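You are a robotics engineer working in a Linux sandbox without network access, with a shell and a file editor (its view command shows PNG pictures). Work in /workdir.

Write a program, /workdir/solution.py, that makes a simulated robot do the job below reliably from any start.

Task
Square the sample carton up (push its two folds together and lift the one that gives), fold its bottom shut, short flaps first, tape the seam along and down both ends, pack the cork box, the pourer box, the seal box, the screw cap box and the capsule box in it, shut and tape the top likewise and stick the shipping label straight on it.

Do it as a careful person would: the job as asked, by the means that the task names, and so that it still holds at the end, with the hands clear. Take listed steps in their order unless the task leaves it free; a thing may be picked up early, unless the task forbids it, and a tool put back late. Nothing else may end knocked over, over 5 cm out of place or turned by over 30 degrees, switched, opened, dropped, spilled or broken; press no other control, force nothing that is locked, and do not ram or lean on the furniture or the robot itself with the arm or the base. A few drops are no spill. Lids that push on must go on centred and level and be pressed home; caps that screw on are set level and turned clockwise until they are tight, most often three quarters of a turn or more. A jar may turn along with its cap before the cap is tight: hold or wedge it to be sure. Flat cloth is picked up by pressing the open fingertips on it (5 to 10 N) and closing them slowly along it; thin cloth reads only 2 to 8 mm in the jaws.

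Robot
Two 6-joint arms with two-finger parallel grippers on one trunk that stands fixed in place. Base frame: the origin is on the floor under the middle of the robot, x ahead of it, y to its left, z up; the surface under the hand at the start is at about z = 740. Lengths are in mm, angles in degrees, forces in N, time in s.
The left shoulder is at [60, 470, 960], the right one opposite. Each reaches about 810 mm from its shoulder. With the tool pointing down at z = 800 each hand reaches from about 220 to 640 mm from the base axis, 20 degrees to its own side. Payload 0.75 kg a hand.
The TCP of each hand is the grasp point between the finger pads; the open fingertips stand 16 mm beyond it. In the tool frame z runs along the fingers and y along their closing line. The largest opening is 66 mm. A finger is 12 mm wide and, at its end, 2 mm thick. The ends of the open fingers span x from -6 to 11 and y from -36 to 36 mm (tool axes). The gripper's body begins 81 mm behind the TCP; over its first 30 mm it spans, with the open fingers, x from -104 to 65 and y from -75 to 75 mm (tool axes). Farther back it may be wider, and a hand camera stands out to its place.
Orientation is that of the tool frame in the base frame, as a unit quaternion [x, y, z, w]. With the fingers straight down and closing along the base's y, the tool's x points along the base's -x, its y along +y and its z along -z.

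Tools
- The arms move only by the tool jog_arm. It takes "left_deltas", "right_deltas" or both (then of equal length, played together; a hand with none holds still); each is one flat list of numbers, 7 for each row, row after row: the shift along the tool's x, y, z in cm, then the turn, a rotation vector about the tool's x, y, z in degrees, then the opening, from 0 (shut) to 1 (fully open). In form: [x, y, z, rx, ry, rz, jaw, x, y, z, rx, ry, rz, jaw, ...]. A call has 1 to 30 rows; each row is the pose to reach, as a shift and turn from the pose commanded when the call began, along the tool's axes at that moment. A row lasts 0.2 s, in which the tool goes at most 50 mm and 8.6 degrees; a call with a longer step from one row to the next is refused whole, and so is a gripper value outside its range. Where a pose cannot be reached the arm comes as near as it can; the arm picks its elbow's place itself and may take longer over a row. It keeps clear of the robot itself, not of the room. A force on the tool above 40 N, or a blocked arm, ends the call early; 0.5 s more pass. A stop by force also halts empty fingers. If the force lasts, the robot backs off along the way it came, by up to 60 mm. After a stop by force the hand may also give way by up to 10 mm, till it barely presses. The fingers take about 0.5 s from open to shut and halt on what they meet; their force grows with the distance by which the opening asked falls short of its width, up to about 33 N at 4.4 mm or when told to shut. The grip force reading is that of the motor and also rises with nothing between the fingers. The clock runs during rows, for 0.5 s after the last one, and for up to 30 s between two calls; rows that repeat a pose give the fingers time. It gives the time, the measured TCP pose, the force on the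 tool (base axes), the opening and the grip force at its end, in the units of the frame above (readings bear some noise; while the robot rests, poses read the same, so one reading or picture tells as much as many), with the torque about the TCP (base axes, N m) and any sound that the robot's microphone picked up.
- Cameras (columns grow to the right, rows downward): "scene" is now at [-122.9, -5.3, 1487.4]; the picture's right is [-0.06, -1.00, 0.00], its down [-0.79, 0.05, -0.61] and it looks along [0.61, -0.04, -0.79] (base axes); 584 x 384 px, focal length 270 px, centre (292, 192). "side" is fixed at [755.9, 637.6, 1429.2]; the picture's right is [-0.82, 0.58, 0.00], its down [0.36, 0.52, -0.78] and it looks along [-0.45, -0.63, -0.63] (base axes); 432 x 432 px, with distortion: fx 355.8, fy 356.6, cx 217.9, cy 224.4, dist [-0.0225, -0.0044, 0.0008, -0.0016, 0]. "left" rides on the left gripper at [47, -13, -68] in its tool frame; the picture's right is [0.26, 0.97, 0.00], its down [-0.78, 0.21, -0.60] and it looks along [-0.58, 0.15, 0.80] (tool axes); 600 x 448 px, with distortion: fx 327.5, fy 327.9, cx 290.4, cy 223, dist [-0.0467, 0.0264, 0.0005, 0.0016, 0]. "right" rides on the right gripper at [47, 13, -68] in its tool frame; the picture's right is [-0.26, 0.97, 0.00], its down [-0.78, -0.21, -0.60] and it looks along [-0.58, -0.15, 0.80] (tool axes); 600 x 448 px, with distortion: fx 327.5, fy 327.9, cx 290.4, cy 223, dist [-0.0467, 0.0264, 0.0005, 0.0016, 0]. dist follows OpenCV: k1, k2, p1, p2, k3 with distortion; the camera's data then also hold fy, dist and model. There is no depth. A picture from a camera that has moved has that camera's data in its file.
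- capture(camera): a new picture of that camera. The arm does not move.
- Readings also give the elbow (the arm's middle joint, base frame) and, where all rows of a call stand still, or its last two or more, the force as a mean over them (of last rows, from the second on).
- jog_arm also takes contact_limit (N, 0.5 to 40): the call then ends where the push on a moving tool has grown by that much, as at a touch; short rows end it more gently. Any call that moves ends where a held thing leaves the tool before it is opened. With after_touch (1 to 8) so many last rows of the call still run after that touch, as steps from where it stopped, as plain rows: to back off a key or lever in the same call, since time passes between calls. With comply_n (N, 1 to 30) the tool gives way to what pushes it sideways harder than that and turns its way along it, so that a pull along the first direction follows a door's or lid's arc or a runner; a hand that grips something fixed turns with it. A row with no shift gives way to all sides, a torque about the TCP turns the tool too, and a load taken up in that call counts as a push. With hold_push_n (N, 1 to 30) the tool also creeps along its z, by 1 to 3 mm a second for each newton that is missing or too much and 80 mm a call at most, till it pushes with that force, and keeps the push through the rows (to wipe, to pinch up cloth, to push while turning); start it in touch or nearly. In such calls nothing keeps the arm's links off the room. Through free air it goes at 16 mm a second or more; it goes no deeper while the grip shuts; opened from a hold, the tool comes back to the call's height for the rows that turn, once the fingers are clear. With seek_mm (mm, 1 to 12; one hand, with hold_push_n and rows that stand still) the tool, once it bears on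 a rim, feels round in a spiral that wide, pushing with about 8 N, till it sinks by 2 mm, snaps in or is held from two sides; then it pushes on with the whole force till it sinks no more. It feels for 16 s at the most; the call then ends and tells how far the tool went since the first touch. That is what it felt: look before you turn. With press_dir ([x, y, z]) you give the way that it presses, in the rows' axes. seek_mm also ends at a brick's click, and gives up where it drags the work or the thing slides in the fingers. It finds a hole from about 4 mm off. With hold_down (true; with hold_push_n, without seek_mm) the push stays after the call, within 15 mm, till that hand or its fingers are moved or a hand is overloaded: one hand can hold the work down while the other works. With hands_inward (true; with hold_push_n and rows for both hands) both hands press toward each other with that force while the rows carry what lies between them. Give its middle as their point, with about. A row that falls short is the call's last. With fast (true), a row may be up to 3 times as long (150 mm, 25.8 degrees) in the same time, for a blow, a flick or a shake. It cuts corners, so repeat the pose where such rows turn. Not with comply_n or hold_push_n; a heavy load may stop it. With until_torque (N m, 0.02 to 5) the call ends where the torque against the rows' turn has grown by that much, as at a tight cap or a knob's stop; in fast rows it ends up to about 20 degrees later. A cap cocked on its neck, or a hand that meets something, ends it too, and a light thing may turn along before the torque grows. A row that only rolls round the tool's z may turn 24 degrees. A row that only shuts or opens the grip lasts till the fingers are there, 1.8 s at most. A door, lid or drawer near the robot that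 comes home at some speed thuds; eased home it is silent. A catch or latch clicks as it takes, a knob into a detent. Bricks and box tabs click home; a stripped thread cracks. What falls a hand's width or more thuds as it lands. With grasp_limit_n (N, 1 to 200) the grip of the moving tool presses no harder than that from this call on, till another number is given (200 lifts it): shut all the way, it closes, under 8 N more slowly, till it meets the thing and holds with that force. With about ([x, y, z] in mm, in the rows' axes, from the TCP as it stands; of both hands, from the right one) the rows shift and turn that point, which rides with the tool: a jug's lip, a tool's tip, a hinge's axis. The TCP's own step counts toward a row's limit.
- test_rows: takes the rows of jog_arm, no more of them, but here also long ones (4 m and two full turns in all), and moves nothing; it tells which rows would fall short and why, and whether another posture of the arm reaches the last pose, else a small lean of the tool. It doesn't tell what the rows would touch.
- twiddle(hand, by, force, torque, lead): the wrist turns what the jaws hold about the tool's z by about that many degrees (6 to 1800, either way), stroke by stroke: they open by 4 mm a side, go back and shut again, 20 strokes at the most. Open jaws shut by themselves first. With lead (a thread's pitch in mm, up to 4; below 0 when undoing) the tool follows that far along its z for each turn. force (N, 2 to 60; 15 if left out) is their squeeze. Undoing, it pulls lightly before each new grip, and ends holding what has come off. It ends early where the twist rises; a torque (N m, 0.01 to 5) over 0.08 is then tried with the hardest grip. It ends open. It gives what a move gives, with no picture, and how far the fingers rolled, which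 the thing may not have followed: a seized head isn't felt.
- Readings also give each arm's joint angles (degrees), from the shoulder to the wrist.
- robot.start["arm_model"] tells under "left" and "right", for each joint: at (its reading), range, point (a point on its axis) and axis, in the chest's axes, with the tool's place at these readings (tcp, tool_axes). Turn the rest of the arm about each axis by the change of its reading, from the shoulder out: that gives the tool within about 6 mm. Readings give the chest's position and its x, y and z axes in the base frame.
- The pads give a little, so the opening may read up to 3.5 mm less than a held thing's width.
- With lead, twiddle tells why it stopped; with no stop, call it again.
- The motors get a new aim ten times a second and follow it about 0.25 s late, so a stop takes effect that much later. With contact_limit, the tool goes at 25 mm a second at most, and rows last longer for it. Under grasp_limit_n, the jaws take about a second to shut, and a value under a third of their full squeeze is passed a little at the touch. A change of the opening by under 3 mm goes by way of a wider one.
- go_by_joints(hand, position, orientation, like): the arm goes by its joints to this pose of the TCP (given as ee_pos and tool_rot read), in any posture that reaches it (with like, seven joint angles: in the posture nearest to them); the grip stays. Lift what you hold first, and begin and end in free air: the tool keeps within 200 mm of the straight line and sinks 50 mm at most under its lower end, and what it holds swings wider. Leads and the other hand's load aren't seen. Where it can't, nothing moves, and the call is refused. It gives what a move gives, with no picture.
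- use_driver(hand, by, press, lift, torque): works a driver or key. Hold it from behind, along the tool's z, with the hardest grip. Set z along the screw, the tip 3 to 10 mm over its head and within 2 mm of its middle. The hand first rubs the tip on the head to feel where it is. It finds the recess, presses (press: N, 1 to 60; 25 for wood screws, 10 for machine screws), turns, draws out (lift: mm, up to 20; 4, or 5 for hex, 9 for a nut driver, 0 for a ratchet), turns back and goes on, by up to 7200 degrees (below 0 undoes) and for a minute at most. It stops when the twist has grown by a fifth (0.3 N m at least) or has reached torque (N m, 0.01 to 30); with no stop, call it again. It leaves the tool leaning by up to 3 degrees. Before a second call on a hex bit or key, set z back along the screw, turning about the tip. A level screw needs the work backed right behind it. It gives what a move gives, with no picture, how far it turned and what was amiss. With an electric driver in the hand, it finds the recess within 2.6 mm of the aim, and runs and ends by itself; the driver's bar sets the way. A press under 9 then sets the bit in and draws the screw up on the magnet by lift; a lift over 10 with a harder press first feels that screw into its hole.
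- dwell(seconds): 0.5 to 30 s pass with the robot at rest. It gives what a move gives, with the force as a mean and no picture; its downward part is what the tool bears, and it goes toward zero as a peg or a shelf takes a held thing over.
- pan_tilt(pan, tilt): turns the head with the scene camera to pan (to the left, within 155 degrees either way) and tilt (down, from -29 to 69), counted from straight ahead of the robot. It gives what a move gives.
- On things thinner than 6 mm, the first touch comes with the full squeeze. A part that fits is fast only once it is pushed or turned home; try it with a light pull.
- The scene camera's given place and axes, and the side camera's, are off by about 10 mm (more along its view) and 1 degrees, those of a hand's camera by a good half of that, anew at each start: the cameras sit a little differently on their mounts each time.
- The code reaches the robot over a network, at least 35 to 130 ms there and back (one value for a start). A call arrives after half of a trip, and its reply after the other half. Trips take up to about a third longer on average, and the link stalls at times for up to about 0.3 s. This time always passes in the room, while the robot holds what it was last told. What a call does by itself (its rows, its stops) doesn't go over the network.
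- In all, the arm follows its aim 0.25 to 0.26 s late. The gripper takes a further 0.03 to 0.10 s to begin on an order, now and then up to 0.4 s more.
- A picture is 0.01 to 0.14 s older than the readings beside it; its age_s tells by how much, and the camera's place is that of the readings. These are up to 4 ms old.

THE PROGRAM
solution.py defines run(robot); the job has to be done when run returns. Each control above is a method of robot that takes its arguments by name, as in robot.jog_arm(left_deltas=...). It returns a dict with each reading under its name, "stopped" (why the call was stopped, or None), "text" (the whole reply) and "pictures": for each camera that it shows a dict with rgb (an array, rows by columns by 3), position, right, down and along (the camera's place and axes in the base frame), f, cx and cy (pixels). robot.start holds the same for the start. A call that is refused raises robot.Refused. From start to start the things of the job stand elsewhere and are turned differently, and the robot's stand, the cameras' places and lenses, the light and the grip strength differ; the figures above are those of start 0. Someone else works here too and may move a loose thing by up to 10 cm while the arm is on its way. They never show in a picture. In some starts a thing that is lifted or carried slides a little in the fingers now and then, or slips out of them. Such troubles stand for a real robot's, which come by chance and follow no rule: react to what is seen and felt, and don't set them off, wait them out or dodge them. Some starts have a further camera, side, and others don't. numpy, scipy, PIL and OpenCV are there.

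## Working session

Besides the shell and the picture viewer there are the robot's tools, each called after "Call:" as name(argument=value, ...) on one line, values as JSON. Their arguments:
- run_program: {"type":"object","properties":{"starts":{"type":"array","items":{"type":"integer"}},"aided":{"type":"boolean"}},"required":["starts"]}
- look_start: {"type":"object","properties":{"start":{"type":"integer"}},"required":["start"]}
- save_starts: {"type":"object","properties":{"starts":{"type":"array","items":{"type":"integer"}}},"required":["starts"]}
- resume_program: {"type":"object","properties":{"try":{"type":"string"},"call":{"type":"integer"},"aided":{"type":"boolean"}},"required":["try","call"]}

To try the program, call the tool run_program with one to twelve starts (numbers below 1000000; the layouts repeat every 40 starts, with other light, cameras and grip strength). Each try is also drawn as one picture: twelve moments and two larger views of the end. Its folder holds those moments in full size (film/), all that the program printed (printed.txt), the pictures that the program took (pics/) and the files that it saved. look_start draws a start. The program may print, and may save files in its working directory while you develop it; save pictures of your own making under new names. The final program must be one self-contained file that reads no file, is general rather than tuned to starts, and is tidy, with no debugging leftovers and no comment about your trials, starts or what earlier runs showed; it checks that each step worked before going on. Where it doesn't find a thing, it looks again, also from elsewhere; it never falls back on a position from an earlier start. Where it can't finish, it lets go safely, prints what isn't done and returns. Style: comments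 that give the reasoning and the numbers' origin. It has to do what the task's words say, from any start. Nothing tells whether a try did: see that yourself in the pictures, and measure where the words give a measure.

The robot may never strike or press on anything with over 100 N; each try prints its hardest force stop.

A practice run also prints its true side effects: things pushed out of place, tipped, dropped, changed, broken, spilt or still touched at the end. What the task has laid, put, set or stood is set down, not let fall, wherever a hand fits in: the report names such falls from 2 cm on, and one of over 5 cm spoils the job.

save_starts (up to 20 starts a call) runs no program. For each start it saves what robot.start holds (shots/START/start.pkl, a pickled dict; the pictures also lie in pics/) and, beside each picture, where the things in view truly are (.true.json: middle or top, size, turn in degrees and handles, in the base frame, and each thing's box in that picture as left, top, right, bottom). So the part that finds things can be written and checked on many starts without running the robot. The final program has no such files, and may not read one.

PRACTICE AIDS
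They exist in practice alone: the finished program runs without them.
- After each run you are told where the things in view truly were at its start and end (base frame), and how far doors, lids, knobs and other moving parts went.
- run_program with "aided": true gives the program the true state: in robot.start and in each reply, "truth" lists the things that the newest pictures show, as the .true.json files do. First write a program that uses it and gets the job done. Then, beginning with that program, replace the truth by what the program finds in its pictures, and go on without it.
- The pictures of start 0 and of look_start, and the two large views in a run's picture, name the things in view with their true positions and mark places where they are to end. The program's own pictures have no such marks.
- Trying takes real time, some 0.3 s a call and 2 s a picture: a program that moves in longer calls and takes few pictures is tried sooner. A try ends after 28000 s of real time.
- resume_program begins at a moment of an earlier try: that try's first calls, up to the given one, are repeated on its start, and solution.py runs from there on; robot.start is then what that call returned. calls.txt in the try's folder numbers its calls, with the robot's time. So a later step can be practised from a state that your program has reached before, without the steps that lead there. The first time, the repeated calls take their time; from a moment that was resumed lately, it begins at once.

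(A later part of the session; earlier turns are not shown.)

```bash
cd /workdir && ls src tools dev && wc -l src/*.py
```

```text
dev:
__pycache__
arm0.py
arms.py
body.py
cam0.py
dbg.py
dbg2.py
dbg3.py
dbg4.py
kin.py
layouts.pkl
mock.py
off.py
stub.py

src:
__pycache__
arms.py
body.py
carry.py
flaps.py
handle.py
head.txt
job.py
kin.py
label.py
look.py
pack.py
plan.py
shapes.py
sight.py
square.py

tools:
build.py
crop.sh
ed.py
fl.py
last.sh
lg.sh
mont.py
pick.sh
sum.sh
tail.sh
tp.sh
truth.py
up.py
views.py
vw.py
   171 src/arms.py
   107 src/body.py
   125 src/carry.py
   189 src/flaps.py
   190 src/handle.py
   231 src/job.py
   137 src/kin.py
    84 src/label.py
   256 src/look.py
   236 src/pack.py
   148 src/plan.py
    63 src/shapes.py
   217 src/sight.py
   222 src/square.py
  2376 total
```

```bash
cd /workdir && cat src/handle.py
```

```text
from flaps import *

# ---- Taping ----

def grip_on_gun(slant, at=-202, deep=7):
    """The TCP in the gun's frame: across the handle, `at` along it, the fingers at this slant to it."""
    return pose([at, -34, deep], ry(np.radians(90 - slant)))

# The gun is too heavy in front for the jaws alone. It is taken with the fingers slanting forward; lifted, it tips in them until
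# the handle's end lies against the hand camera's bracket, 15 degrees further, and there it sits firmly.
HUNG = np.array([35.5, -202, 7])
GUN_TAKEN, GUN_HUNG, GUN_WEIGHT, GUN_MIDDLE = grip_on_gun(50), grip_on_gun(*HUNG), 3.0, np.array([-141, -52, 0])
# The roll, and the roller with the tape that runs to it.
GUN_PARTS = [Part((*CARDBOARD, "red", "yellow"), drum(-103, -61, 53.5, -24.5, 24.5)),
             Part(CARDBOARD, np.vstack([drum(0, 0, ROLLER, -24, 24), corners((-62, -60), (-30, -28), (-24, 24))]))]

def gun_over(C, u, z, lean, v=0):
    """The gun with its roller at (u, v, z) of the carton, on its way toward -u; lean 0 is nose down, above 0 the handle trails."""
    a, b = -cosd(lean) * UP - sind(lean) * C.u, sind(lean) * UP - cosd(lean) * C.u
    return pose(C.at(u, v, z), np.column_stack([a, b, np.cross(a, b)]))

# free: the axes (u, v, z) along which nothing holds the roller, so that its lag there is an error to correct;
# brace: the share of the roller's push that the left hand takes up from this stage on.
Stage = namedtuple("Stage", "name free stops brace", defaults=(None,))
IN_AIR, ON_WALL, ON_TOP = np.ones(3), np.array([0, 1, 1]), np.array([1, 1, 0])

def tape_way(first, second):
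    """One strip: up the far end wall, along the seam, down the near wall, where tipping the gun back and pulling cuts it.
    Each stop is (u, z, lean, rock, push along u, push upward); first and second are the leans on the two end walls.

    The tape sticks only where the roller presses it, with some 8 N, and takes 2.5 N to unwind; under these forces the gun
    rocks in the pads by a few degrees. On a face the roller's middle is 14 mm from the card's. It catches on the carton's
    edges, so it goes round them through the air."""
    top = lambda u, lean: Stage("top", ON_TOP, [(u, 14, lean, -3.5, -2.5, -8)])
    return [Stage("near", IN_AIR, [(152, -55, first, 0, 0, 0)]),
            Stage("wall", ON_WALL, [(137, -55, first, 0, 0, 0), (136, -55, first, -4.5, -8, 0), (136, -40, first, -5, -8, 2)], 0.5),
            Stage("wall", ON_WALL, [(136, -12, first, -5, -8, 2)]),
            Stage("over", IN_AIR, [(136, 2, first, -4.5, -6, 2), (132, 16, first - 8, -3, -3, 2), (122, 24, 24, -3, -2.5, 1), (108, 24, 8, -3, -2.5, 0)], 0.5),
            Stage("top", ON_TOP, [(107, 14, 4, -3, -2.5, 0), (100, 14, 0, -3.5, -2.5, -8), (80, 14, 0, -3.5, -2.5, -8)], 0),
            top(40, 0), top(-15, 0), top(-65, -10), top(-112, -20),
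            Stage("round", IN_AIR, [(-116, 14, -20, -3, -2.5, 0), (-122, 22, -35, -2, -2, 0), (-140, 14, -50, -2, -1.5, -1), (-146, -10, second, -2, 0, -2)]),
            Stage("wall", ON_WALL, [(-136, -12, second, -1, 0, -2), (-136, -16, second, 1, 8, -2), (-136, -35, second, 1, 8, -2)]),
            Stage("wall", ON_WALL, [(-136, -62, second, 1, 8, -2)]),
            Stage("cut", IN_AIR, [(-137, -62, second, 0, 0, 0), (-146, -62, -38, 0, 0, 0), (-200, -60, -33, 0, 0, 0), (-230, -30, -28, 0, 0, 0)])]

def steadying(C, u, azimuth, pitch, roll):
    """The left fingertips on a long flap, far enough from the seam for the gun (29 mm to either side) to pass."""
    return tip_at(C.at(u, 62, CARD / 2), aimed(C.yaw + azimuth, pitch, roll))

class Taper(Folder):
    def gun_way(self, x, pivot, heights):
        """The hand at these heights over its grip on the lying gun. Where the gun points straight away from the shoulder, the
        forearm would have to roll past its stop; then the hand comes a little askew, and the gun turns about the pivot."""
        G = gun_frame(x)
        way = lambda askew: [shifted(swung(G @ GUN_TAKEN, apply(G, pivot), UP, askew), z * UP) for z in heights]
        rate = lambda askew, floor: min(margin(ik("right", T) - self.offset["right"]) for T in way(askew)) if self.ease("right", way(askew)) > -40 else -50
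        return way(self.choose("reach the tape gun", (0, 4, -4, 8, -8, 12, -12), rate, 4))

    def take_gun(self):
        """Hold it lightly at first, so that it tips into its seat as it rises, and only then with full force."""
        h, frame = "right", lambda: gun_frame(self.where["gun"])
        if "gun" not in self.things:
            self.seek("gun", h)
        plan = lambda: {h: self.gun_way(self.where["gun"], GUN_TAKEN[:3, 3], (60, 0, 110))}
        self.approach(plan, {h: 0.8}, frame, lambda views: self.follow("gun", h, views))
        way = plan()[h]
        self.go(h, way[0])
        self.lead("the way to the gun", right=way[:2], step=12)
        self.grip(right=0.0, hold=5, opts=dict(grasp_limit_n=13))
        del self.things["gun"]
        self.hang_gun(HUNG)
        self.lead("the gun", right=way[2], step=10)
        self.grip(right=0.0, hold=3, opts=dict(grasp_limit_n=200))
        self.check_gun()

    def check_gun(self):
        """The handle is 22 mm thick, and pries the jaws a little wider under load."""
        if not 17 < self.opening("right") < 30:
            raise Stuck("the tape gun is not in the jaws")

    def sight_gun(self, slide):
        """The tape has to lie within about 10 mm of the seam, and the gun may slide in the jaws (by about `slide` mm). The left
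        camera looks along the seam at the roller and the roll, which tells how it sits. Returns whether they were seen."""
        view, T = self.view("left").behind([apply(B, cuboid(np.add(size, 3))) for B, size in self.carton.blocks()]), self.tcp("right")
        shape = lambda x: moved(swung(T @ inv(grip_on_gun(*x[:3])), T[:3, 3], self.carton.v, x[3]), GUN_PARTS)
        fit = refine([view], shape, [*self.hung, 0], np.array([4, slide, 3, 2.0]), (30, 12, 4, 2))
        self.note("gun in hand", fit.x.round(1), fit.support * 100)
        if fit.support > 0.35:
            self.hang_gun(fit.x[:3])
        return fit.support > 0.35

    def put_gun_back(self):
        """The way of taking it, backward: its nose lands first and the table takes the weight over."""
        h, T = "right", self.gun_way(self.gun_home, GUN_MIDDLE, (0, 60, 100))[0]
        self.check_gun()
        if self.push[h].any() or self.clearance(h, self.goal[h], self.shape(h), self.room()) < 10:
            self.move(right=[Stop(push=FREE), shifted(self.want(h), 15 * np.sign((self.want(h)[:3, 3] - self.carton.T[:3, 3]) @ self.carton.u) * self.carton.u + 70 * UP)], step=10)
        self.go(h, shifted(T, 100 * UP), pace=0.8)
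        self.lead("the table", right=shifted(T, 45 * UP), step=14)
        self.load[h] = (GUN_WEIGHT / 2, self.load[h][1])
        self.move(right=shifted(T, UP), step=8, hold=1)
        self.held[h], self.load[h], self.point[h] = np.zeros((0, 3)), None, FINGERTIP
        self.grip(right=0.7)
        self.lead("the gun", right=shifted(T, 60 * UP), step=15)
        G = T @ inv(GUN_TAKEN)
        self.put("gun", [*G[:2, 3], heading(G[:3, 0])])
        self.follow("gun", h, self.glance(h))

    def hang_gun(self, x):
        """From now on the right hand's pushes act at the roller."""
        self.hung, g = x, grip_on_gun(*x)
        self.gun, self.held["right"] = g, apply(inv(g), skin(GUN, 30))
        self.load["right"], self.point["right"] = (GUN_WEIGHT, apply(inv(g), [-110, -50, 0])), inv(g)[:3, 3]

    def roll(self, stage, stops):
        """Lead the roller through these stops; returns a function that tells its lag behind the last, in the carton's axes."""
        C, hold = self.carton, lambda rock: swung(self.gun, self.gun[:3, 3], UP, -rock)
        ways = dict(right=[Stop(shifted(gun_over(C, u, z, lean), C.T[:3, :3] @ self.bias) @ hold(rock), along * C.u + up * UP) for u, z, lean, rock, along, up in stops])
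        if stage.brace is not None:
            ways["left"] = [Stop(push=-stage.brace * along * C.u - 10 * UP) for *_, along, _ in stops]
        self.lead("the tape", **ways, step=8, deg=5)
        u, z, _, rock = stops[-1][:4]
        return lambda: [u, 0, z] - apply(inv(C.T), (self.tcp("right") @ inv(hold(rock)))[:3, 3])

    def run_stage(self, stage):
        """The loaded arm strays by a centimetre or more, so most of each stage's error goes into the next one's aim (`bias`)."""
        lag, (u, z) = self.roll(stage, stage.stops), stage.stops[-1][:2]
        if stage.name == "over":
            # Clear of the edge, nothing meets the push and the roller runs some 15 mm ahead; if it doesn't, it has to go higher.
            for _ in range(3):
                if lag()[0] < 8:
                    self.watch(f"held {lag().round()}")
                    self.bias = self.bias + [-5, 0, 10]
                    lag = self.roll(stage, stage.stops[-1:])
        if stage.name in ("over", "top") and u > -30:
            self.sight_gun(0.3)
        self.watch(f"{stage.name} {u} {z} lag {lag().round()} bias {self.bias.round()}")
        error = lag() * stage.free
        if stage.name == "wall" and u > 0:
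            # By what the hand has gone too far the gun has rocked; at 45 degrees of lean the roller is that much too low.
            error[2] += max(lag()[0], 0)
        if np.linalg.norm(error) > 28 + 20 * (stage.name == "over"):
            raise Stuck("the tape gun's roller is caught")
        self.bias = self.bias + 0.8 * error

    def steady(self):
        """Once the tape holds the flaps, the left hand makes way for the gun and keeps the carton down from the side."""
        C, h = self.carton, "left"
        self.lead("the flap", left=[Stop(push=FREE), Stop(shifted(self.want(h), 25 * UP), jaw=0.0)], step=14)
        way = lambda o: [shifted(steadying(C, *o), z * UP) for z in (25, 3)]
        options = sorted(((-70, az, pitch, roll) for az in (-60, -50, -70) for pitch in (35, 45) for roll in (0, 180)),
                         key=lambda o: gap(way(o)[0], self.want(h))[1] > 120)
        above, on = way(self.choose("steady the carton", options, lambda o, floor: self.ease(h, way(o))))
        self.go(h, above)
        self.lead("the flap", left=[on, Stop(push=-10 * UP)], step=12)

    def tape(self):
        way = tape_way(45, -58)
        self.go("right", gun_over(self.carton, 125, 45, 20) @ self.gun, pace=0.8)
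        if not self.sight_gun(6):
            raise Stuck("the tape gun hangs askew")
        self.lead("the tape gun", right=[gun_over(self.carton, *stop) @ self.gun for stop in ((165, 20, 35), (165, -45, 45))], step=20)
        self.bias = np.zeros(3)
        for stage in way:
            if stage.name == "top" and stage.stops[0][0] == -65:
                self.steady()
            self.run_stage(stage)

    def bare_stretches(self):
        """Look at the seam and both end walls; returns the names of those that show bare card where the tape belongs. The
        tape is 0.1 to 0.25 redder (log red/green) than the card beside it. On an end wall it must reach 40 mm down."""
        C, across = self.carton, np.r_[-8:9:4, -62:-44:4, 46:63:4]
        self.grip(left=1.0, right=1.0, hold=0)
        views = [self.peek(h, C.at(90 * SIDE[h], 0, -20), (250, 400), (SIDE[h] * C.u, UP)) for h in HANDS] + [self.view("scene")]
        self.follow_carton(views, SPRUNG)
        C, bare = self.carton, []
        faces = {"seam": (UP, [(u, CARD / 2) for u in range(-110, 111, 10)]),
                 **{h + " end": (SIDE[h] * C.u, [(SIDE[h] * (LENGTH + CARD) / 2, z) for z in range(-12, -70, -7)]) for h in HANDS}}
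        for name, (normal, stations) in faces.items():
            P, excess = np.array([[C.at(u, v, z) for v in across] for u, z in stations]), np.full(len(stations), -1.0)
            for view in views:
                col, row, inside = view.pixels(P)
                seen, redness = inside & (view.kind[row, col] > 0), view.redness[row, col]
                if unit(view.T[:3, 3] - P.mean((0, 1))) @ normal > 0.25:
                    for k in np.flatnonzero(seen[:, :5].all(1) & (seen[:, 5:].sum(1) > 4)):
                        excess[k] = max(excess[k], np.median(redness[k, :5]) - np.median(redness[k, 5:][seen[k, 5:]]))
            self.note("tape " + name, (100 * excess).astype(int).tolist(), None)
            if np.count_nonzero(np.abs(excess[:5 if "end" in name else None]) < 0.04) > 1:
                bare.append(name)
        return bare
```

```bash
cd /workdir && cat src/job.py; cat tools/tp.sh tools/lg.sh tools/sum.sh; cat dev/dbg4.py dev/stub.py
```

```text
from label import *

# ---- The job ----

def near(x, y, yaw, xs, ys, yaws):
    """Places around this one, the nearest first."""
    steps = sorted(product(xs, ys, yaws), key=lambda d: np.hypot(d[0], d[1]) + 3 * abs(d[2]))
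    return [np.add([x, y, yaw], d) for d in steps]

def low_points(poses, opening):
    """Where the hand comes low enough to meet a box (40 mm high)."""
    P = np.vstack([apply(T, hand_points(opening)) for T in poses])
    return P[P[:, 2] < TABLE + 55]

def swept(C, carry, step, margin=0):
    """The points through which the carton passes in a carry."""
    shell = apply(inv(middle(C)), skin([(T, np.add(size, 2 * margin)) for T, size in C.blocks()], step))
    return np.vstack([apply(M, shell) for M in carry.frames])

class Job(Labeller):
    def fixtures(self):
        """The things that have to stay where they are. The boxes can be set aside, so the plans leave them out."""
        return Blocks([block for name in ("gun", "label", "leaflet") for block in self.things[name]])

    def rate_taping(self, x, floor):
        """Here the carton is taped both ways up, and its top flaps are folded."""
        C, room = Carton(*x, BOTTOM_UP), self.room(["flat carton", "carton", "gun", *BOXES])
        value = min(self.fixtures().distance(skin(C.blocks(), 40)) - 15, self.inside_table(C.at(-LENGTH / 2, -WIDTH / 2, 0)) / 5 + 14)
        gun, upright = np.vstack([hand_points(22), apply(inv(GUN_HUNG), skin(GUN, 40))]), Carton(*x, UPRIGHT)
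        ways = [[gun_over(D, *stop[:3]) @ GUN_HUNG for stage in tape_way(45, -58) for stop in stage.stops] for D in (C, upright)]
        checks = [lambda way=way: self.rate("right", way, gun, room, floor) + 6 for way in ways] + [lambda: self.rate("left", poses_of(pressing_way(C)), hand_points(66), room, floor)]
        checks += [lambda h=h: self.best_flap_style(upright, h, room)[0] for h in HANDS]
        return least(value, floor, checks + [lambda: self.rate_carries([(upright, shifting(upright, upright))], 99, floor) + 4])

    def rate_carries(self, carries, value, floor):
        room = self.room(["flat carton", "carton", *BOXES])
        checks = [lambda c=c: self.fixtures().distance(swept(*c, 40)) - 10 for c in carries]
        return least(value, floor, checks + [lambda c=c, h=h: best_of(*self.carry_options(h, *c, room))[0] for c in carries for h in HANDS])

    def to_taping(self, C):
        return shifting(C, self.taping)

    def rate_folding(self, x, floor):
        """Here its bottom flaps are folded, and later it is turned over."""
        C, room = Carton(*x, BOTTOM_UP, SPRUNG), self.room(["flat carton", "carton", *BOXES])
        value = least(self.inside_table(C.at(0, -WIDTH / 2, 0)), floor, [lambda h=h: self.best_flap_style(C, h, room)[0] for h in HANDS])
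        taped = C.folded(*SHUT)
        value = min(value, self.fixtures().distance(swept(taped, overturning(taped, Carton(*x, UPRIGHT)), 40)) - 8)
        return self.rate_carries([(C, self.to_taping(C))], value, floor)

    def packing_carries(self, x):
        """x: the packing place, and whether the carton goes there while it is turned over or only afterwards."""
        taped, packing = self.folding.folded(*SHUT), Carton(*x[:3], UPRIGHT)
        landing = packing if x[3] else packing.placed(x[0], self.folding.y, self.folding.yaw)
        return [(taped, overturning(taped, landing)), (packing, self.to_taping(packing))] + [(landing, shifting(landing, packing))] * (not x[3])

    def rate_packing(self, x, floor):
        """The left hand reaches the far slots if the carton's middle is within about 600 mm of its shoulder."""
        C = Carton(*x[:3], UPRIGHT)
        return self.rate_carries(self.packing_carries(x), min(self.inside_table(C.at(0, -40, 0)), (612 - np.hypot(*(x[:2] - SHOULDER["left"][:2]))) / 3), floor)

    def lay_out(self):
        """Choose where the carton is taped, folded and packed, and gather the points near the table that it and the left hand
        will pass. Each search begins where, by the arms' kinematics, that step has the most reserve on an empty table."""
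        self.taping = Carton(*self.choose("tape the carton", near(370, -190, -49, range(-15, 46, 15), range(-20, 41, 10), range(-6, 7, 3)), self.rate_taping, 10), BOTTOM_UP)
        self.folding = Carton(*self.choose("fold the carton", near(360, -130, -90, range(-30, 61, 15), range(-30, 31, 15), (-5, 0, 5)), self.rate_folding, 10), BOTTOM_UP)
        places = near(355, -40, -77, range(-45, 46, 15), range(-30, 46, 15), (-8, 0, 8))
        x = self.choose("pack the carton", [np.r_[place, direct] for direct in (1, 0) for place in places], self.rate_packing, 5)
        self.packing, self.landing = Carton(*x[:3], UPRIGHT), self.packing_carries(x)[0][1].result
        room, points = self.room(["flat carton", *BOXES]), []
        for C, carry in [(self.folding, self.to_taping(self.folding)), *self.packing_carries(x)]:
            P, style = swept(C, carry, 25, 15), best_of(*self.carry_options("left", C, carry, room))[1]
            points += [P[P[:, 2] < TABLE + 50], low_points(poses_of(carry_way("left", carry, *style)), 66)]
        self.keep_out = self.later = np.vstack(points)
        self.gun_home, self.gape = self.where["gun"], 2.0

    def make_room(self):
        """Set the boxes aside that are in the way, and drag the flat carton to where both hands can work on it."""
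        x, reserve = self.flat_place()
        for _ in range(4):
            now, room = self.where["flat carton"], self.room(["flat carton", *BOXES])
            if travel(now, x) < 4 or self.rate_flat(now, -99) > max(reserve - 5, 0):
                x = now
            F, footprints = on_table(x), [skin(bulk("flat carton", y), 25) for y in np.linspace(now, x, 5)]
            ways = [(fold_way(F, "left", self.best_fold(F, "left", room)[1]), 0), (poses_of(raise_way(F, self.folding, "left", self.best_raise(F, "left", room)[1])), 66)]
            self.keep_out = np.vstack([self.later, *footprints, *(low_points(*way) for way in ways)])
            self.clear()
            if x is now:
                return
            self.drag(x)

    def look_round(self):
        """See what has been moved meanwhile."""
        views = [self.view("scene")]
        for name in ("gun", "label", *BOXES):
            if name in self.where:
                self.spot(name, views, 0.6)
        if self.carton:
            self.follow_carton(views, *[SPRUNG] * (self.carton.flaps == SHUT))
        else:
            (self.follow_lying if self.gape > 10 else self.follow_flat)(views)
        for name in set(BOXES) & set(self.where) - set(self.things):
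            self.retrieve(name)

    def withdraw(self):
        """Set a box that is still in the jaws down where it was taken, let go of all else and park the arms."""
        for h, (name, way) in list(self.holding.items()):
            with suppress(Stuck):
                self.release(h, name, [shifted(T, 2 * UP) for T in way[::-1]])
                self.put(name, self.where[name])
        self.holding.clear()
        self.let_go()
        self.park()

    def persist(self, step, tries=3):
        """Do a step; where it gets stuck, let go, see how things lie now and begin it again."""
        for left in reversed(range(tries)):
            try:
                return step()
            except Stuck as trouble:
                if not left:
                    raise
                self.note("trouble", trouble, None)
                print(f"Trying again, as {trouble}.")
                self.withdraw()
                self.look_round()

    def square(self):
        def once():
            while self.gape < 30:
                height = next(heights, None)
                if not height:
                    raise Stuck("the flat carton does not open")
                self.make_room()
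                self.open_up(height)
            self.stand_up()

        # The right fold's notch lies about 10 mm over the table; further tries go a little above and below that.
        heights = iter((10.5, 10.5, 11, 10, 11.5, 10.5, 9.5, 12))
        self.persist(once, 5)
        self.keep_out = self.later

    def move_carton(self, make):
        def once():
            self.clear()
            self.carry(make)

        self.look_round()
        self.persist(once)

    def close_bottom(self):
        self.persist(lambda: self.shut_flaps(self.folding), 2)
        self.move_carton(self.to_taping)

    def close_top(self):
        self.move_carton(self.to_taping)
        self.persist(lambda: self.shut_flaps(self.taping), 2)

    def seal(self):
        """Tape the upper seam, again if the pictures show a bare stretch, and see that the gun ends where it lay."""
        def once():
            if self.carton.flaps == SHUT and not self.bare_stretches():
                return
            if travel([self.carton.x, self.carton.y, self.carton.yaw], [self.taping.x, self.taping.y, self.taping.yaw]) > 35:
                self.carry(self.to_taping)
            self.press_shut()
            self.spot_carton([self.peek("right", self.carton.at(60, 0, -30), (260, 400)), self.view("scene")])
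            self.take_gun()
            try:
                self.tape()
            finally:
                self.put_gun_back()
            self.lift_left()
            self.follow_carton(self.glance(*HANDS), SPRUNG)
            bare = self.bare_stretches()
            if bare:
                raise Stuck("the tape does not take on the " + " and the ".join(bare))

        self.persist(once, 4)
        if "gun" not in self.things or travel(self.where["gun"], self.gun_home) > 45:
            with suppress(Stuck):
                self.persist(lambda: (self.take_gun(), self.put_gun_back()), 2)

    def turn_over(self):
        """At the taping place the left wrist would flip in the turn, so the carton first goes back to the folding place."""
        self.move_carton(lambda C: shifting(C, self.folding))
        self.move_carton(lambda C: (overturning if C.rim == BOTTOM_UP else shifting)(C, self.landing))
        if self.landing.y != self.packing.y:
            self.move_carton(lambda C: shifting(C, self.packing))

    def fill(self):
        def once():
            if not all(self.slot_plan(name, self.carton)[2] for name in BOXES if name in self.where):
                self.carry(lambda C: shifting(C, self.packing))
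            self.park("right")
            for name in BOXES:
                if name in self.where:
                    self.pack(name)

        self.persist(once, 6)

    def label(self):
        """Try again as long as the label has stayed on its feeder."""
        def once():
            self.stick_label(self.take_label())
            self.park("left")
            return self.label_turn()

        for _ in range(3):
            self.look_round()
            turned = self.persist(once)
            self.park()
            if turned is not None or self.spot("label", [self.view("scene")], 0.6) is None:
                break
        if turned is None or abs(turned) > 8:
            raise Stuck("the label is not on the carton" if turned is None else f"the label lies {turned:.0f} degrees askew")

def run(robot):
    job = Job(robot)
    steps = [("find the things", job.survey), ("plan the work", job.lay_out), ("square the carton up", job.square), ("fold its bottom shut", job.close_bottom),
             ("tape the bottom", job.seal), ("turn the carton over", job.turn_over), ("pack the boxes", job.fill), ("shut the top", job.close_top),
             ("tape the top", job.seal), ("stick the label on", job.label)]
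    for k, (_, step) in enumerate(steps):
        try:
            step()
        except Stuck as trouble:
            with suppress(Stuck):
                job.withdraw()
            print(f"Stopped, as {trouble}. Not done: " + ", ".join(what for what, _ in steps[k:]) + ".")
            return
    print("The carton is packed, taped and labelled.")
#!/bin/bash
# tp.sh RUN: compact tape passes
awk '/=====/{if($4=="seal")print $3,$4} /gun in hand/{sub(/.*gun in hand /,""); printf "G%s ",$0} /watch (near|wall|over|top|round|cut|held)/{r=$0; sub(/.* roller/,"",r); if(r==$0)r=""; a=$0; sub(/ bias.*/,"",a); sub(/.*watch /,"",a); sub(/lag /,"",a); printf "%s>%s; ",a,r} /tape (left|right) end/{sub(/.*tape /,""); print "\n  "$0} /trouble/{print "  !!",$0}' /workdir/runs/$1/log.txt | sed 's/  */ /g; s/\[ /[/g; s/\. / /g; s/\.\]/]/g; s/, /,/g; s/ None//; s/ op / o/g' | grep -v '^$'
#!/bin/bash
# lg.sh RUN [from-stage-name] [exclude-regex]
for d in /workdir/runs/$1; do echo "## $(basename $d)"; sed -n "/===== .*${2:-}/,\$p" $d/log.txt | grep -v "^  File\|^    [a-zA-Z^~]\|^Traceback\|^$" | grep -v "${3:-spot }" | sed 's/array//g; s/  */ /g; s/\[ /[/g' | cut -c1-${W:-170}; done
#!/bin/bash
# sum.sh RUNPREFIX: troubles etc. per start
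for d in /workdir/runs/$1_start*; do echo "## $(basename $d) $(grep -c heights $d/log.txt) cracks, $(grep -c 'watch held' $d/log.txt) nudges"; awk '/=====/{st=$3$4} /trouble|stopped in|Stuck:|Error| label \[|heard:.*thud/{print st, $0}' $d/log.txt | sed 's/array//g; s/  */ /g; s/\[ /[/g; s/ None$//; s/(the readings.*//' | cut -c1-${W:-130}; done
"""stage runner with checkpoints and truth logging"""
import sys; sys.path[:0]=['/workdir/src','/workdir/dev']
import os; os.environ['OMP_NUM_THREADS']=os.environ['OPENBLAS_NUM_THREADS']='1'
from dbg3 import *
from job import *
import traceback
cv2.setNumThreads(1)
STAGES=['survey','lay_out','square','close_bottom','seal','turn_over','fill','close_top','seal','label']
def truth_line(truth):
    try:
        C,F,th=true_carton(truth)
        return f"c{F[:3,3].round().astype(int).tolist()} yaw {C.yaw:.1f} tilt {np.degrees(np.arccos(min(1,abs(F[2,1])))):.1f} th {th:.1f} {np.round(C.flaps).astype(int).tolist()}"
    except Exception as e: return 'no truth'
class L(Logged,Job):
    watching=()
    def watch(s,tag):
        line=' '.join(f"{h[0]}F{force_at(s,h).round().astype(int).tolist()}{(apply(s.tcp(h),s.point[h])-apply(s.want(h),s.point[h])).round().astype(int).tolist()}".replace(' ','') for h in HANDS)
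        if s.stage_name in s.watching or 'all' in s.watching:
            s.view('scene'); line+=' '+truth_line(s.truth)+s.true_roller()
        log(s.calls,'  watch',tag,line)
    def nothing(s): pass
    def true_roller(s):
        g=[t for t in s.truth or [] if 'gun' in t['name']]
        if not g or not len(s.held['right']): return ''
        c,hd=np.array(g[0]['centre']),np.array(g[0]['handles'][0]); G=s.tcp('right')@inv(s.gun)
        R=Rot.align_vectors([unit(c-hd),G[:3,1]],[unit([92.,-18,0]),[0,1,0]],weights=[100,1])[0].as_matrix()
        return f" roller {apply(inv(s.carton.T),c-R@[-141.5,-52,0]).round().astype(int).tolist()} op {s.opening('right')}"
    def fit_carton(s,views,*a):
        f=Job.fit_carton(s,views,*a)
        if s.truth: log(s.calls,'   true',truth_line(s.truth))
        return f
def stages(robot,first=0,last=99,ck=None,cls=L,watching=(),todo=None):
    A=load(cls,robot,ck) if ck else cls(robot)
    A.watching=watching
    for i,name in enumerate(STAGES):
        if not first<=i<=last: continue
        A.stage_name=name; log(A.calls,'=====',i,name,'t',A.last['t'],'cpu',round(time.process_time()))
        try: getattr(A,name)()
        except Exception as e:
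            log(traceback.format_exc()); print('FAILED',name,repr(e)); break
        save(A,f's{i}')
    return A
import sys; sys.path.insert(0,'/workdir/dev')
from dbg4 import *
def run(robot): stages(robot,watching=('all',))
```

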